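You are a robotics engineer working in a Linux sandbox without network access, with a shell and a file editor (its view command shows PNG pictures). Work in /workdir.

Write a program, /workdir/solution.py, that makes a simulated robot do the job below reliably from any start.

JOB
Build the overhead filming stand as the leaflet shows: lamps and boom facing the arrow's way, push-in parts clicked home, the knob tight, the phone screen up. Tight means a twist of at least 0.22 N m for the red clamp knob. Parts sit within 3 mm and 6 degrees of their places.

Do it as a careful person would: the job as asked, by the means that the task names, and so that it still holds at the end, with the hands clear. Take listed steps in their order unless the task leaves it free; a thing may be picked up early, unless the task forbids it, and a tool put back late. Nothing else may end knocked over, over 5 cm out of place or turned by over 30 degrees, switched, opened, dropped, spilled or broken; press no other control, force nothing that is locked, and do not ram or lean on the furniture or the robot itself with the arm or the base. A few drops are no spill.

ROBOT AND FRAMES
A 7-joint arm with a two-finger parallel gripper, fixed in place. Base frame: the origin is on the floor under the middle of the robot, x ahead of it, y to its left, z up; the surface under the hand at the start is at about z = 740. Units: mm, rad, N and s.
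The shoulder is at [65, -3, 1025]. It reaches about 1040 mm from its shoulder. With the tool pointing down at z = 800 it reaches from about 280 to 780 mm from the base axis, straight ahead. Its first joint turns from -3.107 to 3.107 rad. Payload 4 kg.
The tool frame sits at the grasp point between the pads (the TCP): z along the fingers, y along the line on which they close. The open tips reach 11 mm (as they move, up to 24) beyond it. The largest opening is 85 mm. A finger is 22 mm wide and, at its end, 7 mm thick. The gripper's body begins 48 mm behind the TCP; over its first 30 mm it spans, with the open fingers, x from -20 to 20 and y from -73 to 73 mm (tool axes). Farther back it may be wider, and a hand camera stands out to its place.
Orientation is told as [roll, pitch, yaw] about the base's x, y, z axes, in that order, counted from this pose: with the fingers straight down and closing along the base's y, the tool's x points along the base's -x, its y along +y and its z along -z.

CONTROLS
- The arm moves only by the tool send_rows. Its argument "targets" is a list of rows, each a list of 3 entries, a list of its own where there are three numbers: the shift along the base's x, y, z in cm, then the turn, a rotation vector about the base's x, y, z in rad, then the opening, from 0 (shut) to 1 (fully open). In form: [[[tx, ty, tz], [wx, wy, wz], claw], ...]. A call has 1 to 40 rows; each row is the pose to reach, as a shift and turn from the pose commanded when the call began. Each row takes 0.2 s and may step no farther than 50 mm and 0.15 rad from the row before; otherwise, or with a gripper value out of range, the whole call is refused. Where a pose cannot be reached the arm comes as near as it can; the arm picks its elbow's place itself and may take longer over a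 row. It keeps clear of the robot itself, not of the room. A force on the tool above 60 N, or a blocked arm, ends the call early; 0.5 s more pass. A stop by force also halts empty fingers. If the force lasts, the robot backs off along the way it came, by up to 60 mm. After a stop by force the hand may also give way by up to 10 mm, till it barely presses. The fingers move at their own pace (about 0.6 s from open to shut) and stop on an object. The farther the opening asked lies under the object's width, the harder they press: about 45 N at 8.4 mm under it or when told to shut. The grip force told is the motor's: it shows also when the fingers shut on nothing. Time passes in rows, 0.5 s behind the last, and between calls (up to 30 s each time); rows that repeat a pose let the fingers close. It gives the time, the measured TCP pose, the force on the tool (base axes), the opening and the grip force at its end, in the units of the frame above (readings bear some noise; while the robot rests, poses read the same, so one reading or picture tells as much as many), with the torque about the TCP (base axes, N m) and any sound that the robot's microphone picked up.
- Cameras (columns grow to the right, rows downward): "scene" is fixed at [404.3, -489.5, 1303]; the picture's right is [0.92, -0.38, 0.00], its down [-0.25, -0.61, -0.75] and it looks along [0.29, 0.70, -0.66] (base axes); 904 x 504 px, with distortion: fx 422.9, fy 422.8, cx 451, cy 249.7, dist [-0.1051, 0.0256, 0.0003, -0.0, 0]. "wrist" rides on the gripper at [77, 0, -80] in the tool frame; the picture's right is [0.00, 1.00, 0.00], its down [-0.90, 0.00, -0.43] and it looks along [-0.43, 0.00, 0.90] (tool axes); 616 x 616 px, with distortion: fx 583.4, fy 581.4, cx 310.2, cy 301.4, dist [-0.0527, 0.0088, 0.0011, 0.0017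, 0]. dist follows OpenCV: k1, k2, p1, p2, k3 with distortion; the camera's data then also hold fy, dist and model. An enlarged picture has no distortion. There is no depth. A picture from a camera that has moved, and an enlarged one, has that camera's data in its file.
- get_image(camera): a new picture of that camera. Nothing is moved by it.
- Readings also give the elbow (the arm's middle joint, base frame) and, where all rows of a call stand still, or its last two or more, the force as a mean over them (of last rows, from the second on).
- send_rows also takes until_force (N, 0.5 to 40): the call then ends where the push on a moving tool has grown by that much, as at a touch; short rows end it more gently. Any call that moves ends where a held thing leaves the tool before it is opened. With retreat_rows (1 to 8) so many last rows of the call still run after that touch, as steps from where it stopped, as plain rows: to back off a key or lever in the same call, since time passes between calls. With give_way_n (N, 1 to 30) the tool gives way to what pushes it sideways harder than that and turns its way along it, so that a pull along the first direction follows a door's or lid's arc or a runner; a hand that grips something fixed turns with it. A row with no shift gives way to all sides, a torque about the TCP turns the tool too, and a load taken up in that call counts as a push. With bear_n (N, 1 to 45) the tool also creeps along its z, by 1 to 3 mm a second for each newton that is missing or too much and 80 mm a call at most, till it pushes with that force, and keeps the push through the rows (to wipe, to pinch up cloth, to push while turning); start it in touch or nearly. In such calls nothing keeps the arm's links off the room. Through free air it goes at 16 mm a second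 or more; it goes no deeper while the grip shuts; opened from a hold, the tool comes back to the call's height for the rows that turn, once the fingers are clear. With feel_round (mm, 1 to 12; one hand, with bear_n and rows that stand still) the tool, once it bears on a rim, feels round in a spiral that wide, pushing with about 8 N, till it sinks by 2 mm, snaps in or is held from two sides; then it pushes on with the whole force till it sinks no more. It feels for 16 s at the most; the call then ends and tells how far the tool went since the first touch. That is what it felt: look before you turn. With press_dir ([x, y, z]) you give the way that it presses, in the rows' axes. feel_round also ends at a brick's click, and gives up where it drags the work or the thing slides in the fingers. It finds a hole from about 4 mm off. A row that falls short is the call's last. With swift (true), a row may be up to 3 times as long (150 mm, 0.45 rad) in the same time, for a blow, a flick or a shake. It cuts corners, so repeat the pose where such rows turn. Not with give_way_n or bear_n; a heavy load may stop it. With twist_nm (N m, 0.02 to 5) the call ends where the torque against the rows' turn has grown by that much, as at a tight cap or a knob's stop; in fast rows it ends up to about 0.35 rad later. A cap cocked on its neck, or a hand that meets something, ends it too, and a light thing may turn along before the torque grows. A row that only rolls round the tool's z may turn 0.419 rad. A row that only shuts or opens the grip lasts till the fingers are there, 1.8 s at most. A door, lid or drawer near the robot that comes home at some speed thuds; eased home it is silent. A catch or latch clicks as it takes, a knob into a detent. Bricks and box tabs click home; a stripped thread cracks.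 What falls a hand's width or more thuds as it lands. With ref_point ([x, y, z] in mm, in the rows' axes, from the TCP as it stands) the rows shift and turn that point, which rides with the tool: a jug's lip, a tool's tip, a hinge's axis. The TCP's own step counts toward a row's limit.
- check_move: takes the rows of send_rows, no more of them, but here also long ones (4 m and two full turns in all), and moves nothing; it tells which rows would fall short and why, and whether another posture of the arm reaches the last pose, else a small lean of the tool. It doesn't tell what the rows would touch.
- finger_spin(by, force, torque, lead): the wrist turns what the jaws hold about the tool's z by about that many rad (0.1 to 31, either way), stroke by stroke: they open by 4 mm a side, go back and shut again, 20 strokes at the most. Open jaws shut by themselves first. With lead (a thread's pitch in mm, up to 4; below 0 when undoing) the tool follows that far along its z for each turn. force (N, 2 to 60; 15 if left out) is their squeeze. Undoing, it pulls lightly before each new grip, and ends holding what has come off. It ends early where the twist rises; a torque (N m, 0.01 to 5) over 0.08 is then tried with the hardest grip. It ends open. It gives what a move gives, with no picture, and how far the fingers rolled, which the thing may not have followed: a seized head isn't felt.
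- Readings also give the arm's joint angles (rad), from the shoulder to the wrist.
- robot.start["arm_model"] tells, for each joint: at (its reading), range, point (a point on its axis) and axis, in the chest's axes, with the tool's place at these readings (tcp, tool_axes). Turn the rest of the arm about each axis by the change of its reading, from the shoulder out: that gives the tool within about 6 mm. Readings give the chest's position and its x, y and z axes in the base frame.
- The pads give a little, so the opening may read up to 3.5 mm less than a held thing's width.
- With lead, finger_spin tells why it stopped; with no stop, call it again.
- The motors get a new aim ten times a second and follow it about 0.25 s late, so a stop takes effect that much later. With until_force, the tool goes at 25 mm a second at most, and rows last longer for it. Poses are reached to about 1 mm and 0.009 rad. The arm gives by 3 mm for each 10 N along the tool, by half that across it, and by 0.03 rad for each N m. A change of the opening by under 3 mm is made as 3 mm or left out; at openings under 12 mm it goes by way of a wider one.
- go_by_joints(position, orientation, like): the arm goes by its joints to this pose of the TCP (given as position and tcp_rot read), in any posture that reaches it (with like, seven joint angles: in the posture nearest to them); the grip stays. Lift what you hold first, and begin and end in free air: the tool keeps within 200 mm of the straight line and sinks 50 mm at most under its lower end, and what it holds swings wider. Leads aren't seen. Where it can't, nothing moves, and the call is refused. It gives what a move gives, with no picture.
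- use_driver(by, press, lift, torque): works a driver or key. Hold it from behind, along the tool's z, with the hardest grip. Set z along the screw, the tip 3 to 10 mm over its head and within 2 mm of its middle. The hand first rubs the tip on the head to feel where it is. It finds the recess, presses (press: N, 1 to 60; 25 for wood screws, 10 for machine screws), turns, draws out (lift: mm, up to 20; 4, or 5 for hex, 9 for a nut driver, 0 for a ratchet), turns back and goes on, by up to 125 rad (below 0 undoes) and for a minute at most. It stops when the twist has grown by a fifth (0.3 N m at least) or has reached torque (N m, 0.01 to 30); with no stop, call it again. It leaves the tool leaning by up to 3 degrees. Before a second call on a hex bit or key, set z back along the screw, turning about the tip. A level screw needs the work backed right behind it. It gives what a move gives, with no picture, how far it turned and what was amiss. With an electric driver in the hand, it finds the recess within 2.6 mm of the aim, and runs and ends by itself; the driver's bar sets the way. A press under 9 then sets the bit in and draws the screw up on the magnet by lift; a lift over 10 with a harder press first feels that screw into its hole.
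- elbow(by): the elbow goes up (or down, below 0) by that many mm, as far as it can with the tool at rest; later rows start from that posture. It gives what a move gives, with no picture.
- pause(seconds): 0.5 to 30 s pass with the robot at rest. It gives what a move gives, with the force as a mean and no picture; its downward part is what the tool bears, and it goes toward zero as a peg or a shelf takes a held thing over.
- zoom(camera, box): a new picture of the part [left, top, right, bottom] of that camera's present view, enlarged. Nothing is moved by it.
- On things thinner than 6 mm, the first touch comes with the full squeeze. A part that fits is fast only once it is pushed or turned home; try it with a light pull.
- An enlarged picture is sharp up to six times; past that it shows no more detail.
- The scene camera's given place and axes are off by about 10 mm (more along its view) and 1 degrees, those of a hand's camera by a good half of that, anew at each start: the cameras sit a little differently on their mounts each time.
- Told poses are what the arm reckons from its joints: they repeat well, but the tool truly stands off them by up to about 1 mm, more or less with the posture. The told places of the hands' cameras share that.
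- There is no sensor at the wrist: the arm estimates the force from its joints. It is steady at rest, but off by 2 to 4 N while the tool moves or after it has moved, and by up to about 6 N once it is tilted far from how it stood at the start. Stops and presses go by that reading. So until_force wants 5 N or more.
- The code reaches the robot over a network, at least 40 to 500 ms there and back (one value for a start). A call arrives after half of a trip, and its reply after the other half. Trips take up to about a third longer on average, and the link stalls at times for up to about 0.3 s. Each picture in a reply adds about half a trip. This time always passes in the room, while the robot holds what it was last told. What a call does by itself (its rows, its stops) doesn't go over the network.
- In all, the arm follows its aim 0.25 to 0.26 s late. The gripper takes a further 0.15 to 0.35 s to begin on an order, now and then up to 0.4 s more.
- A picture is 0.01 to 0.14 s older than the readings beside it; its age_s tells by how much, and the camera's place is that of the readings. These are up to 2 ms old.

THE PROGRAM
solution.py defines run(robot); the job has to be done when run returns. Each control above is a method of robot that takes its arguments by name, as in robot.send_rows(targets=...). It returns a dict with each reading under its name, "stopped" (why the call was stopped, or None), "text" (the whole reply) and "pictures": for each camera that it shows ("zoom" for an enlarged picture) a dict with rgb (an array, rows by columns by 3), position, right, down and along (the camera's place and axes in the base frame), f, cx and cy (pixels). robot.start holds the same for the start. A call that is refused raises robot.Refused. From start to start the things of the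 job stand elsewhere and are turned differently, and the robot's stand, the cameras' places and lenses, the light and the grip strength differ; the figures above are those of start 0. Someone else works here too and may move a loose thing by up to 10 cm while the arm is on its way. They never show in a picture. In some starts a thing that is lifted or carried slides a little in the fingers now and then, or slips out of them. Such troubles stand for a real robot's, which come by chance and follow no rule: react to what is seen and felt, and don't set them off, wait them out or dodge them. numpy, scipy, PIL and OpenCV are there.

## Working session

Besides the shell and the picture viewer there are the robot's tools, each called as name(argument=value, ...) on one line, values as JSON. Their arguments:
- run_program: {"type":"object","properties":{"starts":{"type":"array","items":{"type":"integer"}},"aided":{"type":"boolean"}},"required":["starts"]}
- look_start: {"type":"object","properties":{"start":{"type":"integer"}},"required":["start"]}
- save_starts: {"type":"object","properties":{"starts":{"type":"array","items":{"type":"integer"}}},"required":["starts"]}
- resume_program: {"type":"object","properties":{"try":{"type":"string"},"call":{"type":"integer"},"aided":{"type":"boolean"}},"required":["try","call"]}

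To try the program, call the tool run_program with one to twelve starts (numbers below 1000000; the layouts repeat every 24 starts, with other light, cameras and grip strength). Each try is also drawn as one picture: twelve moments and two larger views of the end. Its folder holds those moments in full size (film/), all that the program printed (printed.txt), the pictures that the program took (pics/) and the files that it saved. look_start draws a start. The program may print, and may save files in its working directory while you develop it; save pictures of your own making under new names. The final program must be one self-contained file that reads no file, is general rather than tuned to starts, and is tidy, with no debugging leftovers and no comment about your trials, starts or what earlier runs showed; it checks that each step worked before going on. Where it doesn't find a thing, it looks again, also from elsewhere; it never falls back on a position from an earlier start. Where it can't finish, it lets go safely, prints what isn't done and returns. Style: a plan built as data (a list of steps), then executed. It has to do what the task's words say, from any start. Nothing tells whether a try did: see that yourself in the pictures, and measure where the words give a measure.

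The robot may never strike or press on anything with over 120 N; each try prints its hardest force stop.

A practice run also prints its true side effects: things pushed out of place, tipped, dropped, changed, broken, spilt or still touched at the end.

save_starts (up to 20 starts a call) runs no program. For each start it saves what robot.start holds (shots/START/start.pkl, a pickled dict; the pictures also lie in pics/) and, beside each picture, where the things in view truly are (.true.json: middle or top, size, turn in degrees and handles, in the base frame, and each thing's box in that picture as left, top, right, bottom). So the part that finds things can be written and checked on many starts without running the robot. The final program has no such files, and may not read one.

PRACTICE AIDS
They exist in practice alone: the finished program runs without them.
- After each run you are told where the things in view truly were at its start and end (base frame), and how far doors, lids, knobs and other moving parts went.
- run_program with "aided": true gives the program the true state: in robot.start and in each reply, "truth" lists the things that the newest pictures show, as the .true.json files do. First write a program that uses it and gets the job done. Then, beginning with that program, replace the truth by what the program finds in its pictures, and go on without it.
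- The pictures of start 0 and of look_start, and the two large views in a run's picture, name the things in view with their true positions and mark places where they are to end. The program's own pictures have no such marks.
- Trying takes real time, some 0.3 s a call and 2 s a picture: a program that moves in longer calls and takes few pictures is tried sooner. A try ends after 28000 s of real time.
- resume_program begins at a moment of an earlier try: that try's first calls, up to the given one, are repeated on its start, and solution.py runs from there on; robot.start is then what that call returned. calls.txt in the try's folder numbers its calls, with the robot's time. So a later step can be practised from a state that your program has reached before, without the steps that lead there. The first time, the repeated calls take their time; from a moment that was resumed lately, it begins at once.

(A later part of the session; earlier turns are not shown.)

```bash
cd /workdir; wc -l src/*; cat src/a_head.py src/b_solids.py src/c_models.py
```

```text
   93 src/a_head.py
  157 src/b_solids.py
  150 src/c_models.py
  225 src/d_view.py
   44 src/e_search.py
  110 src/e_search2.py
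  160 src/f_arm.py
  177 src/g_bench.py
  212 src/h_plan.py
  115 src/i_scout.py
  304 src/j_job.py
 1747 total
"""Builds the overhead filming stand.

The parts are found by fitting models of them to the edges in the wrist camera's pictures.
Each step of PLAN picks one part, measures how it sits in the fingers, fits it and checks it.
Units are mm, rad and N; poses are 4 x 4 matrices in the base frame unless said otherwise.
"""
import copy
import itertools
import re
from dataclasses import dataclass
from functools import cache

import cv2
import numpy as np
from scipy.optimize import least_squares
from scipy.spatial.transform import Rotation

PI = np.pi
UP = np.array([0.0, 0.0, 1.0])


class Trouble(Exception):
    """An attempt went wrong; the step may be tried again."""


# ---------------------------------------------------------------- poses

def pose(shift=(0, 0, 0), turn=(0, 0, 0)):
    T = np.eye(4)
    T[:3, :3] = cv2.Rodrigues(np.array(turn, float))[0]
    T[:3, 3] = shift
    return T


def spin(angle):
    return pose(turn=(0, 0, angle))


def inverse(T):
    out = np.eye(4)
    out[:3, :3] = T[:3, :3].T
    out[:3, 3] = -T[:3, :3].T @ T[:3, 3]
    return out


def apply(T, points):
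    return np.asarray(points, float) @ T[:3, :3].T + T[:3, 3]


def shifted(T, shift):
    return pose(shift) @ T


def turned(T, turn, about):
    """T turned by a rotation vector about a point."""
    return pose(about, turn) @ shifted(T, -np.asarray(about, float))


def turn_between(A, B):
    """The rotation vector that takes the axes of A to those of B."""
    return Rotation.from_matrix(B[:3, :3] @ A[:3, :3].T).as_rotvec()


def halfway(A, B):
    return turned(shifted(A, (B - A)[:3, 3] / 2), turn_between(A, B) / 2, (A + B)[:3, 3] / 2)


def unit(v):
    return v / np.maximum(np.linalg.norm(v, axis=-1, keepdims=True), 1e-12)


def length(v):
    return float(np.linalg.norm(v))


def swing(a, b):
    """The smallest rotation vector that takes direction a to direction b."""
    axis = np.cross(a, b)
    return unit(axis) * np.arctan2(length(axis), np.dot(a, b))


def heading(v):
    return float(np.arctan2(v[1], v[0]))


def second(pair):
    return pair[1]


def wrap(angle):
    return (angle + PI) % (2 * PI) - PI


# ---------------------------------------------------------------- solids

def rect(a, b, radius=0.0):
    corners = np.array([[1, 1], [-1, 1], [-1, -1], [1, -1]]) * [a / 2 - radius, b / 2 - radius]
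    if not radius:
        return corners
    arcs = [(k + np.linspace(0, 1, 5)) * PI / 2 for k in range(4)]
    return np.vstack([c + radius * np.c_[np.cos(t), np.sin(t)] for c, t in zip(corners, arcs)])


def disc(diameter, sides=32):
    t = np.arange(sides) * 2 * PI / sides
    return diameter / 2 * np.c_[np.cos(t), np.sin(t)]


class Solid:
    """An outline drawn up through levels (z, or z and an inset), less its holes."""

    def __init__(self, outline, levels, at=(0, 0), colour=None, holes=()):
        outline = np.array(outline, float)
        half = np.abs(outline).max(0)
        levels = [level if isinstance(level, tuple) else (level, 0) for level in levels]
        rings = np.array([np.c_[outline * (1 - inset / half) + at, np.full(len(outline), z)]
                          for z, inset in levels])
        ahead = np.roll(rings, -1, axis=1)
        sides = unit(np.cross(ahead[:-1] - rings[:-1], rings[1:] - rings[:-1]))
        caps = np.tile(UP, (1, len(outline), 1))
        normals = np.concatenate([-caps, sides, caps])
        level_edges = rings, ahead, normals[:-1], normals[1:]
        rising_edges = rings[:-1], rings[1:], np.roll(sides, 1, axis=1), sides
        self.edges = [np.vstack([a.reshape(-1, 3), b.reshape(-1, 3)])
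                      for a, b in zip(level_edges, rising_edges)]
        self.corners = rings.reshape(-1, 3)
        self.normals = np.vstack([sides.reshape(-1, 3), -UP, UP])
        self.offsets = (self.corners @ self.normals.T).max(0)
        self.low, self.high = self.corners.min(0), self.corners.max(0)
        self.colour, self.holes = colour, holes

    def depth(self, points):
        """How far points lie inside the material (below 0: outside)."""
        depth = (self.offsets - points @ self.normals.T).min(-1)
        for hole in self.holes:
            depth = np.minimum(depth, (points @ hole.normals[:-2].T - hole.offsets[:-2]).max(-1))
        return depth

    def span(self, eye, points):
        """Where each line of sight enters and leaves the hull, in shares of its length."""
        rate = (points - eye) @ self.normals.T
        rate[np.abs(rate) < 1e-9] = 1e-9
        share = (self.offsets - self.normals @ eye) / rate
        return (np.where(rate < 0, share, 0).max(1).clip(0, 1),
                np.where(rate > 0, share, 1).min(1).clip(0, 1))

    def blocks(self, eye, points):
        """The share of each line of sight that runs through material."""
        enter, leave = self.span(eye, points)
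        share = np.maximum(leave - enter, 0)
        for hole in self.holes:
            a, b = hole.span(eye, points)
            share -= np.maximum(np.minimum(b, leave) - np.maximum(a, enter), 0)
        return share

    def surface(self, step):
        """Points on the hull, about one step apart, with their normals."""
        middle, half = self.corners.mean(0), (self.high - self.low) / 2
        ticks = [(np.arange(n) + 0.5) / n * 2 - 1 for n in np.ceil(2 * half / step).astype(int)]
        rays = [np.array(list(itertools.product(*(ticks[:k] + [[-1, 1]] + ticks[k + 1:])))) * half
                for k in range(3)]
        rays = np.vstack(rays) + self.low + half - middle
        reach = (rays @ self.normals.T) / (self.offsets - self.normals @ middle)
        return middle + rays / reach.max(1)[:, None], self.normals[reach.argmax(1)]


class Shape:
    """A rigid thing made of solids, with samples of its edges and of its coloured faces."""

    def __init__(self, solids, step=2.0):
        self.solids, self.step = solids, step
        self.corners = np.vstack([s.corners for s in solids])
        self.low, self.high = self.corners.min(0), self.corners.max(0)
        self.middle = (self.low + self.high) / 2
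        self.radius = length(self.high - self.low) / 2
        self.balls = np.array([[*(s.low + s.high) / 2, length(s.high - s.low) / 2] for s in solids])
        self.sample_edges(step)
        self.sample_faces(2 * step)

    def holds(self, points):
        return np.any([s.depth(points) > 0 for s in self.solids], axis=0)

    def sample_edges(self, step):
        every = [s for solid in self.solids for s in (solid, *solid.holes)]
        a, b, left, right = (np.vstack(c) for c in zip(*(s.edges for s in every)))
        size = np.linalg.norm(b - a, axis=1)
        count = np.ceil(size / step).astype(int)
        edge = np.repeat(np.arange(len(a)), count)
        share = np.concatenate([(np.arange(n) + 0.5) / n for n in count])
        points = a[edge] + (b - a)[edge] * share[:, None]
        along, left, right = unit(b - a)[edge], left[edge], right[edge]
        sharp = (left * right).sum(1) < 0.8
        across = np.cross(along, left)
        around = sum(self.holds(points + 0.1 * (np.cos(t) * left + np.sin(t) * across)).astype(int)
                     for t in (np.arange(12) + 0.5) * PI / 6)
        real = (around > 0) & (around < 12) & ((around != 6) | ~sharp)
        self.points, self.along, self.sharp = points[real], along[real], sharp[real]
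        self.left, self.right, self.size = left[real], right[real], (size / count)[edge][real]

    def sample_faces(self, step):
        found = [s.surface(step) for s in self.solids]
        points, normals = (np.vstack(c) for c in zip(*found))
        colours = np.repeat([s.colour or "" for s in self.solids], [len(p) for p, _ in found])
        bare = self.holds(points - 0.05 * normals) & ~self.holds(points + 0.05 * normals)
        self.skin, self.skin_normals, self.skin_colours = points[bare], normals[bare], colours[bare]

    def hides(self, eye, points):
        """Which points the shape hides from the eye, all in the shape's own frame."""
        hidden = np.zeros(len(points), bool)
        far = np.linalg.norm(points - eye, axis=1)
        balls = self.balls[:, :3] - eye
        ahead = (balls @ (points - eye).T / far).clip(0, far)
        passing = (balls ** 2).sum(1)[:, None] - 2 * ahead * (balls @ (points - eye).T / far) + ahead ** 2
        passing = passing < self.balls[:, 3:] ** 2
        for k in np.flatnonzero(passing.any(1)):
            near = passing[k] & ~hidden
            if near.any():
                hidden[near] = self.solids[k].blocks(eye, points[near]) * far[near] > 0.05
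        return hidden

    def outline(self, eye):
        """The edge samples that show from the eye: sharp edges and the rims of round faces."""
        sight = eye - self.points
        rim = ((sight * self.left).sum(1) > 0) != ((sight * self.right).sum(1) > 0)
        index = np.flatnonzero(self.sharp | rim)
        return index[~self.hides(eye, self.points[index])]




def distances(points, shape, most):
    """About how far points, in a shape's frame, are from it, up to most (below 0: inside)."""
    far = np.full(len(points), float(most))
    for box in (shape, *shape.solids):
        near = ((points > box.low - most) & (points < box.high + most)).all(1)
        if box is shape and not near.any():
            break
        if box is not shape and near.any():
            far[near] = np.minimum(far[near], -box.depth(points[near]))
    return far


def clearance(shape, T, others, most=25.0):
    """About the least distance from the shape to the other things, up to most (below 0: overlap)."""
    least = most
    for other, U in others:
        if length(apply(T, shape.middle) - apply(U, other.middle)) < shape.radius + other.radius + most:
            least = min(least, distances(apply(inverse(U) @ T, shape.points), other, most).min(),
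                        distances(apply(inverse(T) @ U, other.points), shape, most).min())
    return least
# ---------------------------------------------------------------- the kit

BOARD_THICKNESS, PIN, SLOT = 9.0, -66.3, 104.0


def block(a, b, levels, at=(0, 0), colour=None, holes=()):
    return Solid(rect(a, b), levels, at, colour, holes)


def socket(outer, inner, levels, at, colour):
    return Solid(outer, levels, at, colour, [Solid(inner, levels, at)])


def foot_shape():
    """Origin under the plate's middle, x along the arrow. The whole stand is told in this frame."""
    return Shape([
        Solid(rect(124, 124, 8), [0, 12], colour="blue"),
        socket(rect(34, 34), rect(20.3, 20.3), [12, 40], (8, 0), "blue"),
        socket(rect(20, 20), rect(10.3, 10.3), [12, 25], (44, 45), "blue"),
        socket(rect(20, 20), rect(10.3, 10.3), [12, 25], (44, -45), "blue"),
        socket(disc(20), disc(8.3), [12, 25], (-40, -43), "blue"),
        block(16, 8, [12, 12.3], (38, 0), "yellow"),
        Solid([[13, 0], [0, 11], [0, -11]], [12, 12.3], (46, 0), "yellow")])


def board_shape():
    """The parts board with its holders, in the foot's frame."""
    brackets = [block(a, b, [0, 5], (sx * (70 - a / 2), sy * (70 - b / 2)), "dark")
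                for sx in (1, -1) for sy in (1, -1) for a, b in ((30, 8), (8, 30))]
    return Shape([
        block(700, 260, [-BOARD_THICKNESS, 0], (38, 20), "wood"), *brackets,
        socket(rect(22, 22), rect(9, 9), [0, 12], (-127, 10), "dark"),
        socket(rect(40, 40), rect(21, 21), [0, 24], (-127, 95), "dark"),
        socket(rect(24, 24), rect(11, 11), [0, 12], (-197, 95), "dark"),
        socket(rect(24, 24), rect(11, 11), [0, 12], (-262, 95), "dark"),
        socket(rect(38, 60), rect(31, 15), [0, 13], (223, -20), "dark"),
        block(40, 96, [0, 9], (328, -20), "dark")], 5.0)


def microphone_shape():
    return Shape([
        Solid(disc(8, 16), [0, 12]),
        Solid(disc(15), [12, 55], colour="steel"),
        Solid(disc(24), [(55, 3.5), 61, 78, (81.5, 2.8), (84, 8)], colour="dark")], 1.5)


def lamp_shape():
    """The light faces along x."""
    head = [(64, 2.5), (64.7, 0.7), 66.5, 89.5, (91.3, 0.7), (92, 2.5)]
    return Shape([
        block(10, 10, [0, 12]),
        Solid(disc(16), [12, 64], colour="dark"),
        Solid(rect(22, 36, 2.6), head, colour="white"),
        block(0.4, 30, [67, 89], (11.2, 0), "yellow")], 1.5)


def column_shape():
    return Shape([
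        block(20, 20, [(0, 0.8), 0.8, 133], colour="steel"),
        block(34, 34, [133, 141], colour="dark"),
        block(20, 20, [141, 156.5, (159, 1.6)], colour="steel"),
        Solid(disc(7.6, 16), [159, 166, (167.5, 1.2)])], 1.5)


def boom_shape():
    """Origin under the square hole; the slot lies along x, the pin behind."""
    holes = [block(20.3, 20.3, [0, 20]), block(30.3, 14.3, [0, 20], (SLOT, 0))]
    return Shape([
        Solid(rect(223, 32, 6), [0, 20], (23.5, 0), "brown", holes),
        Solid(disc(8, 16), [20, 51, (54, 1.5)], (PIN, 0))])


def knob_shape():
    star = disc(42, 24)
    star[1::2] *= 39 / 42
    teeth = [Solid(star[[k - 1, k, k + 1]], [3, 14], colour="red") for k in range(0, 24, 2)]
    bore = [Solid(disc(8.5), [0, 14])]
    return Shape([Solid(star[1::2], [3, 14], colour="red", holes=bore), *teeth,
                  Solid(disc(34), [0, 3], colour="red", holes=bore)], 1.5)


def weight_shape():
    return Shape([socket(disc(38), disc(9), [0, 14], (0, 0), "grey")], 1.5)


def cradle_shape():
    solids = [block(30, 14, [0, 12]), block(40, 56, [12, 17], colour="yellow")]
    for sy in (1, -1):
        window = block(20, 17, [12, 17], (0, sy * 50))
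        solids.append(block(67, 38.5, [12, 17], (0, sy * 47.25), "yellow", [window]))
        for sx in (1, -1):
            solids.append(block(2, 30.5, [17, 23.5], (sx * 32.5, sy * 51.25)))
            solids.append(block(17, 2, [17, 23.5], (sx * 21.5, sy * 65.5)))
    return Shape(solids)


def phone_shape():
    """The speaker's slit lies along y."""
    return Shape([
        Solid(rect(58, 124, 7.5), [0, 8], colour="red"),
        Solid(rect(53.5, 119.5, 5), [8, 8.2], colour="glass"),
        block(14, 1.6, [8.2, 8.4], (0, 56))])


FOOT, BOARD = foot_shape(), board_shape()
TABLE = Shape([block(1800, 700, [-40, -BOARD_THICKNESS], (38, 70))], 60.0)
LEAFLET = Shape([block(420, 305, [-3, 0], (0, 152.5))], 6.0)
LEAFLET_PLACE = pose((38, 197, -7), (PI / 3, 0, 0))
EASEL = Shape([block(420, 192, [-BOARD_THICKNESS, -6], (38, 293))], 8.0)
WALL = Shape([block(1800, 40, [-40, 900], (38, 450))], 60.0)
SHAPES = {"foot": FOOT, "microphone": microphone_shape(), "lamp": lamp_shape(), "column": column_shape(),
          "boom": boom_shape(), "knob": knob_shape(), "weight": weight_shape(),
          "cradle": cradle_shape(), "phone": phone_shape()}


# ---------------------------------------------------------------- the hand

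OPEN = 85.0
WRIST = 310.0
CAMERA_PITCH = 0.4448
CAMERA = pose((77, 0, -80.9), (0, -CAMERA_PITCH, 0)) @ spin(PI / 2)
DOWN = pose(turn=(0, PI, 0))


def tip_reach(gap):
    """How far the finger tips stand out beyond the TCP at an opening."""
    return 11 + float(np.sqrt(57.1 ** 2 - (37.6 - (OPEN - gap) / 2) ** 2)) - 43


@cache
def finger_shape(gap):
    """The fingers at an opening in whole mm, in the tool's frame."""
    tip, half = tip_reach(gap), gap / 2
    solids = []
    for side in (1, -1):
        solids += [block(22, 7.5, [tip - 38, tip], (0, side * (half + 3.75))),
                   block(22, 15, [tip - 42, tip - 22], (0, side * (half + 8))),
                   block(40, 31, [tip - 62, tip - 38], (0, side * (half + 16)))]
    return Shape(solids, 4.0)


@cache
def hand_shape(gap):
    """The fingers with their linkage, the gripper's body, the cameras and the wrist."""
    return Shape([
        *finger_shape(gap).solids, block(40, 2 * max(64, gap / 2 + 31), [-98, -48]),
        Solid(disc(84, 12), [-150, -66]), Solid(disc(100, 12), [-WRIST - 45, -140]),
        block(170, 46, [-125, -68], (17, 0)), block(45, 96, [-185, -130], (60, 0))], 7.0)
```

```bash
cd /workdir; cat src/f_arm.py src/g_bench.py
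```

```text
# ---------------------------------------------------------------- the arm

UPPER_ARM, FOREARM = 420.8, 314.4
LONGEST_REACH, SHORTEST_REACH = 726.0, 300.0
WRIST_BEND = 1.98
GIVE = 0.3  # mm for each N along the tool


def tool_pose(reading):
    T = pose(reading["position"])
    T[:3, :3] = Rotation.from_euler("xyz", reading["tcp_rot"]).as_matrix() @ DOWN[:3, :3]
    return T


def lean_and_yaw(T):
    """The tool's turn as a lean of its z from straight down, after a turn about the vertical."""
    lean = swing(-UP, T[:3, 2])
    return lean, heading(-(pose(turn=-lean) @ T)[:3, 0])


def leaning(position, lean, yaw):
    return pose(position, lean) @ spin(yaw) @ DOWN


def between(A, B, extra_turns=0, step=40.0, turn=0.13):
    """Poses from A (left out) to B. The way bends round the robot, and may add full turns of yaw."""
    (lean_a, yaw_a), (lean_b, yaw_b) = lean_and_yaw(A), lean_and_yaw(B)
    a, b = A[:3, 3], B[:3, 3]
    yaw = wrap(yaw_b - yaw_a) + 2 * PI * extra_turns
    sweep = wrap(heading(b) - heading(a))
    sweep *= abs(sweep) > 0.3
    end = apply(spin(-sweep), b)
    count = int(max((length(end - a) + abs(sweep) * 800) / step, (abs(yaw) + length(lean_b - lean_a)) / turn)) + 1
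    return [leaning(apply(spin(u * sweep), a + u * (end - a)), lean_a + u * (lean_b - lean_a), yaw_a + u * yaw)
            for u in np.arange(1, count + 1) / count]


class Arm:
    """The robot's controls, in terms of tool poses.

    aim is the commanded pose, load the held part, grip the tool's pose in that part's frame,
    and clicks the number of push fits heard to go home less those heard to let go.
    """

    def __init__(self, robot):
        self.robot = robot
        self.reading = robot.start
        self.aim = tool_pose(robot.start)
        self.opening = OPEN
        self.load = self.hold = self.grip = None
        self.clicks = 0
        self.mount = np.eye(4)
        self.lens = View(robot.start["pictures"]["wrist"])
        chest = np.array(robot.start["chest position"], float)
        self.shoulder = chest + np.array(robot.start["arm_model"]["point"][0]) * [1, 1, 0]

    @property
    def tool(self):
        return tool_pose(self.reading)

    @property
    def gap(self):
        return self.reading["finger_gap"]

    def posture(self, T):
        """Wrist, elbow and spare reach in mm for a tool pose, with the elbow straight up."""
        wrist = T[:3, 3] - WRIST * T[:3, 2]
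        far = length(wrist - self.shoulder)
        out = (wrist - self.shoulder) / far
        along = min((far ** 2 + UPPER_ARM ** 2 - FOREARM ** 2) / (2 * far), UPPER_ARM)
        elbow = self.shoulder + along * out + np.sqrt(UPPER_ARM ** 2 - along ** 2) * unit(UP - out[2] * out)
        bend = np.arccos(np.clip(unit(wrist - elbow) @ T[:3, 2], -1, 1))
        return wrist, elbow, min(LONGEST_REACH - far, far - SHORTEST_REACH, (WRIST_BEND - bend) * 150)

    def spare(self, T):
        return self.posture(T)[2]

    def roll(self, T):
        """About the last joint's angle at a tool pose."""
        wrist, elbow, _ = self.posture(T)
        side = unit(np.cross(UP, wrist - self.shoulder))
        side = pose(turn=swing(unit(wrist - elbow), T[:3, 2]))[:3, :3] @ side
        return np.arctan2(side @ T[:3, 0], -side @ T[:3, 1])

    def rows(self, poses, start):
        rows, last = [], np.zeros(3)
        for T in poses:
            turn = turn_between(start, T)
            last = min((turn + 2 * PI * k * unit(turn) for k in (0, -1, 1)), key=lambda w: length(w - last))
            rows.append([((T[:3, 3] - start[:3, 3]) / 10).tolist(), last.tolist(), self.opening / OPEN])
        return rows

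    def send(self, poses, **options):
        """Sends rows and keeps track of the commanded pose; gives the reason if they were stopped."""
        reading = self.reading = self.robot.send_rows(targets=self.rows(poses, self.aim), **options)
        heard = " ".join(re.findall(r"heard:.*", reading["text"]))
        self.clicks += heard.count("snap") - heard.count("pop")
        self.aim = self.tool if reading["stopped"] or "out of reach" in reading["text"] else poses[-1]
        if self.load and self.gap < self.hold.width - 6:
            raise Trouble(f"the {self.load.kind} left the fingers")
        return reading["stopped"]

    def follow(self, poses):
        """Moves through free air."""
        poses = [*poses, poses[-1]]
        for first in range(0, len(poses), 20):
            if self.send(poses[first:first + 20]):
                raise Trouble(f"a move was stopped: {self.reading['stopped']}")
        if length(self.tool[:3, 3] - poses[-1][:3, 3]) > 4 or length(turn_between(self.tool, poses[-1])) > 0.04:
            raise Trouble("the arm fell short of a pose")

    def line(self, goal, step=20.0, **options):
        """Moves straight to a pose; gives the reason if it is stopped."""
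        return self.send([*between(self.aim, goal, step=step, turn=0.08), goal], **options)

    def open_to(self, opening):
        self.opening = min(opening, OPEN)
        self.send([self.aim] * 3)

    def bear(self, force, rows, **options):
        """Pushes straight down with a force, then eases off where the tool has got to."""
        if not self.send([self.aim] * rows, bear_n=force, press_dir=[0, 0, -1], **options):
            self.aim = shifted(self.tool, -GIVE * force * UP)
            self.send([self.tool] * 2)

    def turns_to(self, poses):
        """How many full turns must be added to a way to keep the last joint in its range."""
        angles = self.reading["joint angles"]
        now = angles[6] + wrap(self.roll(self.aim) - angles[6])
        end = now + np.unwrap([self.roll(T) for T in (self.aim, *poses)])[-1] - self.roll(self.aim)
        return -int(np.round(end / (2 * PI)))

    def view(self, picture):
        """A picture from the wrist camera. Its pose tells the tool's more finely than the readings do."""
        tool = camera_pose(picture) @ inverse(CAMERA)
        self.aim = halfway(self.aim, tool)
        return View(picture, self.mount, [(finger_shape(round(self.gap)), tool)])

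    def look(self, points=None, margin=8.0):
        """A picture from the wrist camera, enlarged to the points if any are given."""
        if points is None:
            return self.view(self.robot.get_image(camera="wrist")["pictures"]["wrist"])
        self.lens.told, self.lens.mount = self.aim @ CAMERA, self.mount
        pixels, depth = self.lens.project(points)
        size = np.array(self.lens.rgb.shape[1::-1])
        low, high = pixels.min(0).clip(0, size), pixels.max(0).clip(0, size)
        half = (high - low).max() / 2 + margin * self.lens.K[0, 0] / np.median(depth)
        half = np.clip(half, size.min() / 11, size.min() / 2)
        middle = ((low + high) / 2).clip(half, size - half)
        box = [int(v) for v in np.r_[middle - half, middle + half]]
        return self.view(self.robot.zoom(camera="wrist", box=box)["pictures"]["zoom"])


def viewing(target, distance, bearing, slant):
    """The tool pose from which the camera looks at a point along a bearing, slant off the vertical."""
    T = spin(bearing) @ pose(turn=(0, CAMERA_PITCH - slant, 0)) @ DOWN
    sight = apply(spin(bearing), (np.sin(slant), 0, -np.cos(slant)))
    return shifted(T, target - distance * sight - T[:3, :3] @ CAMERA[:3, 3])


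# ---------------------------------------------------------------- what is on the bench

KIT = ("cradle", "boom", "phone", "knob", "weight", "weight", "lamp", "lamp", "column", "microphone")
RESTS = ([0], [PI / 2, PI], np.radians([12, 24, 36, 48, 60, 72, 81, 99]))
LEAST_MERIT = 0.42
COARSE, FINE = (5, 3, 2, 1.2, 0.8), (2, 1.2, 0.7, 0.4, 0.25)


@dataclass(eq=False)
class Part:
    kind: str
    pose: np.ndarray = None
    fitted: bool = False

    @property
    def shape(self):
        return SHAPES[self.kind]

    @property
    def middle(self):
        return apply(self.pose, self.shape.middle)


def merit(shape, T, views, others, least_length):
    """How well the views bear out a pose: above LEAST_MERIT the thing is there."""
    share, seen = agreement(shape, T, views, others)
    return share * min(1.0, seen / least_length) * min(1.0, colouring(shape, T, views, others) / 0.7)


def level(T):
    """The rotation vector that stands the nearest of a pose's axes upright."""
    axis = T[:3, np.abs(T[2, :3]).argmax()]
    return swing(axis * np.sign(axis[2]), UP)


def plain(kind, T):
    """Of the poses in which a round part looks the same, the one that has its y level and a weight's z up."""
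    if kind not in ("microphone", "weight"):
        return T
    if kind == "weight" and T[2, 2] < 0:
        T = turned(T, PI * T[:3, 0], apply(T, SHAPES[kind].middle))
    return T @ spin(heading(T[2, :2]))


class Bench:
    """The foot, the leaflet and the parts, as last seen."""

    def __init__(self, foot):
        self.board = foot
        self.leaflet = foot @ LEAFLET_PLACE
        self.foot = Part("foot", foot, True)
        self.parts = [self.foot, *(Part(kind) for kind in KIT)]

    def loose(self, kind=None):
        """The parts that are still to be fitted and whose places are known."""
        return [part for part in self.parts if part.pose is not None and not part.fitted and kind in (None, part.kind)]

    def missing(self):
        return [part for part in self.parts if part.pose is None]

    def others(self, *but):
        return [(part.shape, part.pose) for part in self.parts if part.pose is not None and part not in but]

    def things(self, *but):
        return [(BOARD, self.board), (LEAFLET, self.leaflet), *self.others(*but)]

    def obstacles(self, *but):
        easel = self.leaflet @ inverse(LEAFLET_PLACE)
        return [*self.things(*but), (TABLE, self.board), (WALL, self.board), (EASEL, easel)]

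    def delicate(self, *but):
        """The things that a touch could knock over or push away."""
        return [(LEAFLET, self.leaflet), *((part.shape, part.pose) for part in self.loose() if part not in but)]

    def over(self, points, shape, margin=0):
        local = apply(inverse(self.board), points)[:, :2]
        return ((local > shape.low[:2] - margin) & (local < shape.high[:2] + margin)).all(1)

    def ground(self, points):
        """The height of the table, the board, a holder or the foot's plate under points."""
        local = apply(inverse(self.board), points)
        height = np.full(len(local), -BOARD_THICKNESS)
        for solid in (*BOARD.solids, FOOT.solids[0]):
            local[:, 2] = solid.high[2] - 0.1
            height = np.where(solid.depth(local) > 0, np.maximum(height, solid.high[2]), height)
        return self.board[2, 3] + height

    def grounded(self, shape, T):
        """A pose raised or lowered until the shape touches the ground."""
        skin = apply(T, shape.skin)
        return shifted(T, np.quantile(self.ground(skin) - skin[:, 2], 0.99) * UP)

    def fit_leaflet(self, views):
        self.leaflet = fit(LEAFLET, self.leaflet, views, self.others(), (25, 18, 12, 8, 5, 3, 2, 1),
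                           (np.eye(3), (30, 30, 0.1, 0.0005, 0.0005, 0.1)))

    def refit(self, part, guess, views, reaches, slack=None):
        """A part's pose near a guess, and its merit."""
        shape, others = part.shape, self.things(part)
        views = [view for view in views if view.covers(apply(guess, shape.corners)).any()]
        T = fit(shape, guess, views, others, reaches, slack)
        return T, merit(shape, T, views, others, 3 * shape.radius * min(2, len(views) or 1))

    def at_rest(self, part, guess, views, reaches=COARSE, slack=None):
        """Like refit, for a part that lies somewhere. A lamp's front and the knob's top are easily mistaken."""
        T, worth = self.refit(part, guess, views, reaches, slack)
        if part.kind == "lamp":
            T, worth = max((T, worth), self.refit(part, T @ spin(PI), views, reaches[-1:], slack), key=second)
        if part.kind == "knob" and T[2, 2] < 0:
            over = self.refit(part, turned(T, PI * T[:3, 0], apply(T, (0, 0, 8.5))), views, reaches, slack)
            T, worth = max((T, 0.9 * worth), over, key=second)
        return plain(part.kind, T), worth * self.possible(part, T, 7)

    def settle(self, part, guess, views):
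        """Like at_rest, but also tries the poses round about, as parallel edges can catch a fit."""
        shape = part.shape
        best = self.at_rest(part, guess, views)
        hops = np.diag([3, 3, 7, 0.2, 0.2, 0.2]) * np.r_[np.ones(3), np.full(3, min(1, 30 / shape.radius))]
        for hop in (*hops, *-hops):
            T = nudged(best[0], hop, apply(best[0], shape.middle))
            best = max(best, self.at_rest(part, T, views, (3, 1.5, 0.8)), key=second)
        T = turned(best[0], level(best[0]), apply(best[0], shape.middle))
        flat = max((self.at_rest(part, U, views, COARSE, (np.eye(3), (30, 30, 1, 0.001, 0.001, 0.7)))
                    for U in (T, self.grounded(shape, T))), key=second)
        return flat if flat[1] > 0.95 * best[1] else best

    def review(self, views):
        """Forgets the places of loose parts that the views should show well and do not."""
        for part in self.loose():
            others = self.things(part)
            if agreement(part.shape, part.pose, views, others)[1] > 6 * part.shape.radius:
                if self.at_rest(part, part.pose, views, (3, 1.5, 0.8))[1] < 0.6 * LEAST_MERIT:
                    part.pose = None

    def search(self, views, rests=RESTS):
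        """Looks in the views for the parts whose places are not known: upright first, then lying, then leaning."""
        ticks = np.arange(-1100, 1100, TILE)
        tiles = np.array([(x, y, self.board[2, 3]) for x in ticks for y in ticks])
        tiles = tiles[(sum(view.covers(tiles, -60) for view in views) >= 2) & self.over(tiles, TABLE, TILE / 2)]
        for tilts in rests:
            maps, cell = [], 4 if len(tilts) < 3 else 6
            for part in self.missing():
                maps = maps or [edge_maps(view, self.things(), cell + 1) for view in views]
                rough = guesses(part.kind, tilts, tiles, views, maps, self.ground, cell)
                part.pose = self.best_fit(part, rough, views, 10 * len(tilts))

    def best_fit(self, part, rough, views, tries):
        """The best of the first few distinct guesses once they are fitted, if it is good enough."""
        shape, fits = part.shape, []
        ends = np.array([[0, 0, 0], [0, 0, shape.high[2]], [shape.high[0] * (part.kind == "boom"), 0, 0]])
        marks = np.array([apply(T, ends).ravel() for T in rough])
        left = np.ones(len(rough), bool)
        for _ in range(20 * tries):
            if len(fits) == tries or not left.any() or any(worth > 0.6 for _, worth in fits[:-2]):
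                break
            first = left.argmax()
            possible = self.possible(part, rough[first], 11)
            left &= np.abs(marks - marks[first]).max(1) > (12 if possible else 5)
            if possible:
                fits.append(self.at_rest(part, rough[first], views))
        T, worth = max(fits, key=second, default=(None, 0))
        if worth < 0.7 * LEAST_MERIT:
            return None
        T, worth = self.settle(part, T, views)
        return T if worth > LEAST_MERIT else None

    def possible(self, part, T, slack):
        """Whether a part could rest at a pose: borne under its middle, and not inside another thing."""
        points, middle = apply(T, part.shape.skin), apply(T, part.shape.middle)
        if any(length(middle - apply(U, shape.middle)) < 12 for shape, U in self.others(part)):
            return False
        far = np.min([distances(apply(inverse(U), points), shape, slack) for shape, U in self.obstacles(part)], 0)
        touching = np.float32(points[far < slack, :2])
        return (len(touching) > 2 and far.min() > -slack
                and cv2.pointPolygonTest(cv2.convexHull(touching), tuple(middle[:2]), True) > -12)
```

```bash
cd /workdir; cat src/h_plan.py
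```

```text
# ---------------------------------------------------------------- choosing grasps and ways

def round_about(count, first=0.0):
    return tuple(first + 2 * PI * k / count for k in range(count))


@dataclass(frozen=True)
class Hold:
    """A way to take a part: the pads close on width mm at centre, with their tips bite mm beyond it.

    The tool may stand at one of the yaws, lean about the line of closing by up to
    most_tilt, and stay higher by one of the rises.
    """
    centre: tuple
    width: float
    bite: float
    yaws: tuple
    most_tilt: float = 0.0
    rises: tuple = (0,)
    cost: float = 0.0

    def grip(self, yaw, tilt):
        """The tool's pose in the part's frame."""
        return (pose(self.centre) @ spin(yaw) @ pose(turn=(0, tilt, 0)) @ DOWN
                @ pose((0, 0, self.bite - tip_reach(self.width))))


LENGTHWISE, CROSSWISE = round_about(2), round_about(2, PI / 2)
HOLDS = {
    "microphone": [Hold((0, 0, 70), 24, 10, round_about(24), 1.8, (0, 4, 7))],
    "lamp": [Hold((0, 0, 78), 36, 10, LENGTHWISE, 1.8, (0, 4, 7)),
             Hold((0, 0, 78), 22.4, 10, CROSSWISE, 1.8, (0, 4, 7))],
    "column": [Hold((0, 0, 137), 34, 12, round_about(4), 1.8, (0, 4))],
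    "boom": [Hold((x, 0, 10), 32, 7, LENGTHWISE, 0.65, (0, 3), cost) for x, cost in ((0, 0), (28, 0.1), (55, 0.6))],
    "knob": [Hold((0, 0, 8), 40.6, 4.5, round_about(12, PI / 12), 0.0, (0, 2))],
    "weight": [Hold((0, 0, 7), 38, 4.5, round_about(24), 0.0, (0, 2))],
    "cradle": [Hold((0, 0, 14.5), 40, 6, CROSSWISE, 0.0, (0, 2.5)),
               *(Hold((0, y, 17.5), 67, 8, CROSSWISE, 0.0, (0, 4), 0.7) for y in (48, -48))],
    "phone": [Hold((0, y, 4), 58, 6.5, CROSSWISE, 0.0, (0, 2, 3.5), abs(y) / 40) for y in (0, 12, -12)],
}
BACK_OFF, LIFT, HOVER = 65.0, 30.0, 40.0
PARKING = [(x, y, 0) for y in (-185, -235) for x in range(-360, 361, 40)]


@dataclass
class Grasp:
    """The tool's pose in a part's frame, the openings to go with it, and where the part is to go."""
    hold: Hold
    grip: np.ndarray
    opening: float = OPEN
    seat: np.ndarray = None
    cost: float = 0.0


def backed(T, by):
    return T @ pose((0, 0, -by))


def shortfall(value, wanted):
    """A cost that is 0 from the wanted value up, 1 at nothing, and without end below."""
    return np.inf if value < 0 else max(0.0, 1 - value / wanted) ** 2


class Planner:
    """Finds tool poses that the arm reaches and that keep the hand clear."""

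    def __init__(self, arm, bench):
        self.arm, self.bench = arm, bench

    def strain(self, poses):
        """The cost of being near the end of the arm's reach or of the wrist's turn."""
        spare = min(self.arm.spare(T) for T in poses)
        return shortfall(spare, 20) + 0.3 * shortfall(PI - abs(self.arm.roll(poses[0])), 0.3)

    def crowding(self, poses, gap, part):
        """The cost of the hand's nearness to things other than the part."""
        hand = hand_shape(round(gap))
        fixed = min(clearance(hand, T, self.bench.obstacles(part), 2) for T in poses)
        if fixed < 0.5:
            return np.inf
        return 2 * shortfall(min(clearance(hand, T, self.bench.delicate(part), 18) for T in poses) - 2, 16)

    def candidates(self, part):
        rise = part.pose[2, :3]
        for hold in HOLDS[part.kind]:
            tilts = np.arange(-20, 21) * 0.09
            for yaw, tilt, up in itertools.product(hold.yaws, tilts[np.abs(tilts) <= hold.most_tilt], hold.rises):
                grip = hold.grip(yaw, tilt)
                grip = shifted(grip, up * (rise - (rise @ grip[:3, 1]) * grip[:3, 1]))
                tool = part.pose @ grip
                if tool[2, 2] < -0.25:
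                    head_in_view = 0.3 < -tilt < 1.1
                    cost = hold.cost + abs(tilt) + 0.3 * (1 + tool[2, 2]) + 0.06 * up + 0.3 * head_in_view
                    yield Grasp(hold, grip, cost=cost + self.strain([tool, backed(tool, BACK_OFF), shifted(tool, LIFT * UP)]))

    def taking(self, part, grasp):
        """The cost of the room at the part, with the best opening for it."""
        tool, best = part.pose @ grasp.grip, (np.inf, OPEN)
        way = [backed(tool, back) for back in np.linspace(0, BACK_OFF, 4)]
        for side, cost in ((10, 0.0), (6, 0.15), (3.5, 0.5)):
            gap = min(OPEN, grasp.hold.width + 2 * side)
            if cost < best[0] and all(clearance(hand_shape(round(gap)), T, [(part.shape, part.pose)], 3) > 2.5 for T in way):
                best = min(best, (cost + self.crowding(way, gap, part), gap))
        return best[0] + self.crowding([tool, shifted(tool, LIFT * UP)], grasp.hold.width, part), best[1]

    def placing(self, part, grasp, seats, depth, sink):
        """The cost of the best of the seats for a grasp, and that seat."""
        ways = [[shifted(seat @ grasp.grip, up * UP) for up in (sink, depth + HOVER)] for seat in seats]
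        ways = [[*way, backed(way[0], BACK_OFF)] for way in ways]
        strains = [self.strain(way) + 0.01 * length(turn_between(part.pose, seat)) + 0.6 * (1 - seat[2, 2])
                   for way, seat in zip(ways, seats)]
        best = np.inf, None
        for k in np.argsort(strains):
            if strains[k] < best[0]:
                cost = strains[k] + self.crowding(ways[k], grasp.hold.width + 10, part)
                cost += self.crowding(ways[k][:1], grasp.hold.width, part)
                best = (cost, seats[k]) if cost < best[0] else best
        return best

    def grasp(self, part, seats, depth, sink=0.0, most=np.inf):
        """The best grasp that takes the part where it is and brings it to one of the seats, if one costs under most."""
        best = Grasp(None, None, cost=most)
        for grasp in sorted(self.candidates(part), key=lambda grasp: grasp.cost):
            if grasp.cost >= best.cost:
                break
            cost, grasp.opening = self.taking(part, grasp)
            grasp.cost += cost
            if grasp.cost < best.cost:
                cost, grasp.seat = self.placing(part, grasp, seats, depth, sink)
                grasp.cost += cost
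                best = grasp if grasp.cost < best.cost else best
        return best if best.hold else None

    def parking(self, part):
        """Poses, upright or as the part lies now, on the most open spots of the table in front of the board."""
        bench, shape = self.bench, part.shape
        taken = np.vstack([apply(T, other.corners) for other, T in bench.others(part)])[:, :2]

        def cost(spot):
            room = np.linalg.norm(taken - spot[:2], axis=1).min() - shape.radius
            return 9 * shortfall(room, 70) + abs(length(spot[:2]) - 480) / 200 + length(spot - part.middle) / 1000

        rests = [np.eye(4)]
        if part.pose[2, 2] < 0.7:
            rests.append(pose(turn=level(part.pose)) @ part.pose)
        seats = []
        for spot in sorted(apply(bench.board, PARKING), key=cost)[:2]:
            for rest, yaw in itertools.product(rests, round_about(12, heading(bench.board[:3, 0]))):
                T = spin(yaw) @ rest
                T = bench.grounded(shape, shifted(T, spot - apply(T, shape.middle)))
                if not bench.over(apply(T, shape.corners), BOARD, 8).any():
                    seats.append(T)
        return seats

    def touch(self, point):
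        """The pose in which the shut fingers touch a point from above."""
        poses = [leaning(point + tip_reach(0) * UP, (0, 0, 0), yaw) for yaw in round_about(12)]
        return min(poses, key=lambda T: self.strain([T]) + self.crowding([shifted(T, 3 * UP)], 0, None)
                   + 0.1 * length(turn_between(T, self.arm.aim)))

    def vantage(self, target, distance, aside, slant, but=None):
        """A pose with a free view of the target, as near as may be to the wanted bearing and slant."""
        changes = itertools.product(np.arange(-8, 9) * 0.25, np.arange(-8, 8) * 0.08, (0, 50))
        for turn, tip, farther in sorted(changes, key=lambda c: abs(c[0]) + 2.5 * abs(c[1]) + c[2] / 150):
            T = viewing(target, distance + farther, heading(target) + aside + turn, slant + tip)
            if self.arm.spare(T) > 10 and clearance(hand_shape(round(OPEN)), T, self.bench.obstacles(), 35) >= 35:
                eye = apply(T, CAMERA[:3, 3])
                above = target + 25 * unit(eye - target)
                if not any(shape.hides(apply(inverse(U), eye), apply(inverse(U), [above]))[0]
                           for shape, U in self.bench.things(but) if but):
                    return T
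        raise Trouble("no place to look from")

    def raised(self, T, height):
        """T at a height, drawn in or out as far as the arm's reach asks."""
        out = unit(T[:3, 3] * [1, 1, 0])
        poses = (shifted(T, max(0, height - T[2, 3]) * UP + by * out) for by in sorted(range(-300, 200, 15), key=abs))
        return next((U for U in poses if self.arm.spare(U) > min(8, self.arm.spare(T) - 1)), None)

    def route(self, goal):
        """Poses that take the hand, and the part in it, to the goal: up, across and down."""
        start, part, grip = self.arm.aim, self.arm.load, self.arm.grip
        hand = hand_shape(round(max(self.arm.gap, self.arm.opening)))
        obstacles = self.bench.obstacles(part)

        def room(T):
            held = clearance(part.shape, T @ inverse(grip), obstacles) if part else 25
            return min(held, clearance(hand, T, obstacles))

        best = np.inf, None
        lowest = max(start[2, 3], goal[2, 3])
        for height in (0, *np.arange(lowest, max(lowest + 1, 1260), 40)):
            a, b = self.raised(start, height), self.raised(goal, height)
            if a is None or b is None or height / 2000 > best[0]:
                continue
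            up, down = between(start, a, step=30), between(b, goal, step=30)
            across = between(a, b, self.arm.turns_to([*up, *between(a, b), *down]))
            poses = [*up, *across, b, *down]
            if min(self.arm.spare(T) for T in poses) > -3:
                cost = max(height, lowest) / 2000 + 2 * shortfall(min(room(T) for T in across), 25)
                cost += shortfall(min(room(T) for T in (*up, *down)), 12)
                best = (cost, poses) if cost < best[0] else best
        if best[1] is None:
            raise Trouble("no free way")
        return best[1]

    def go(self, goal):
        self.arm.follow(self.route(goal))
```

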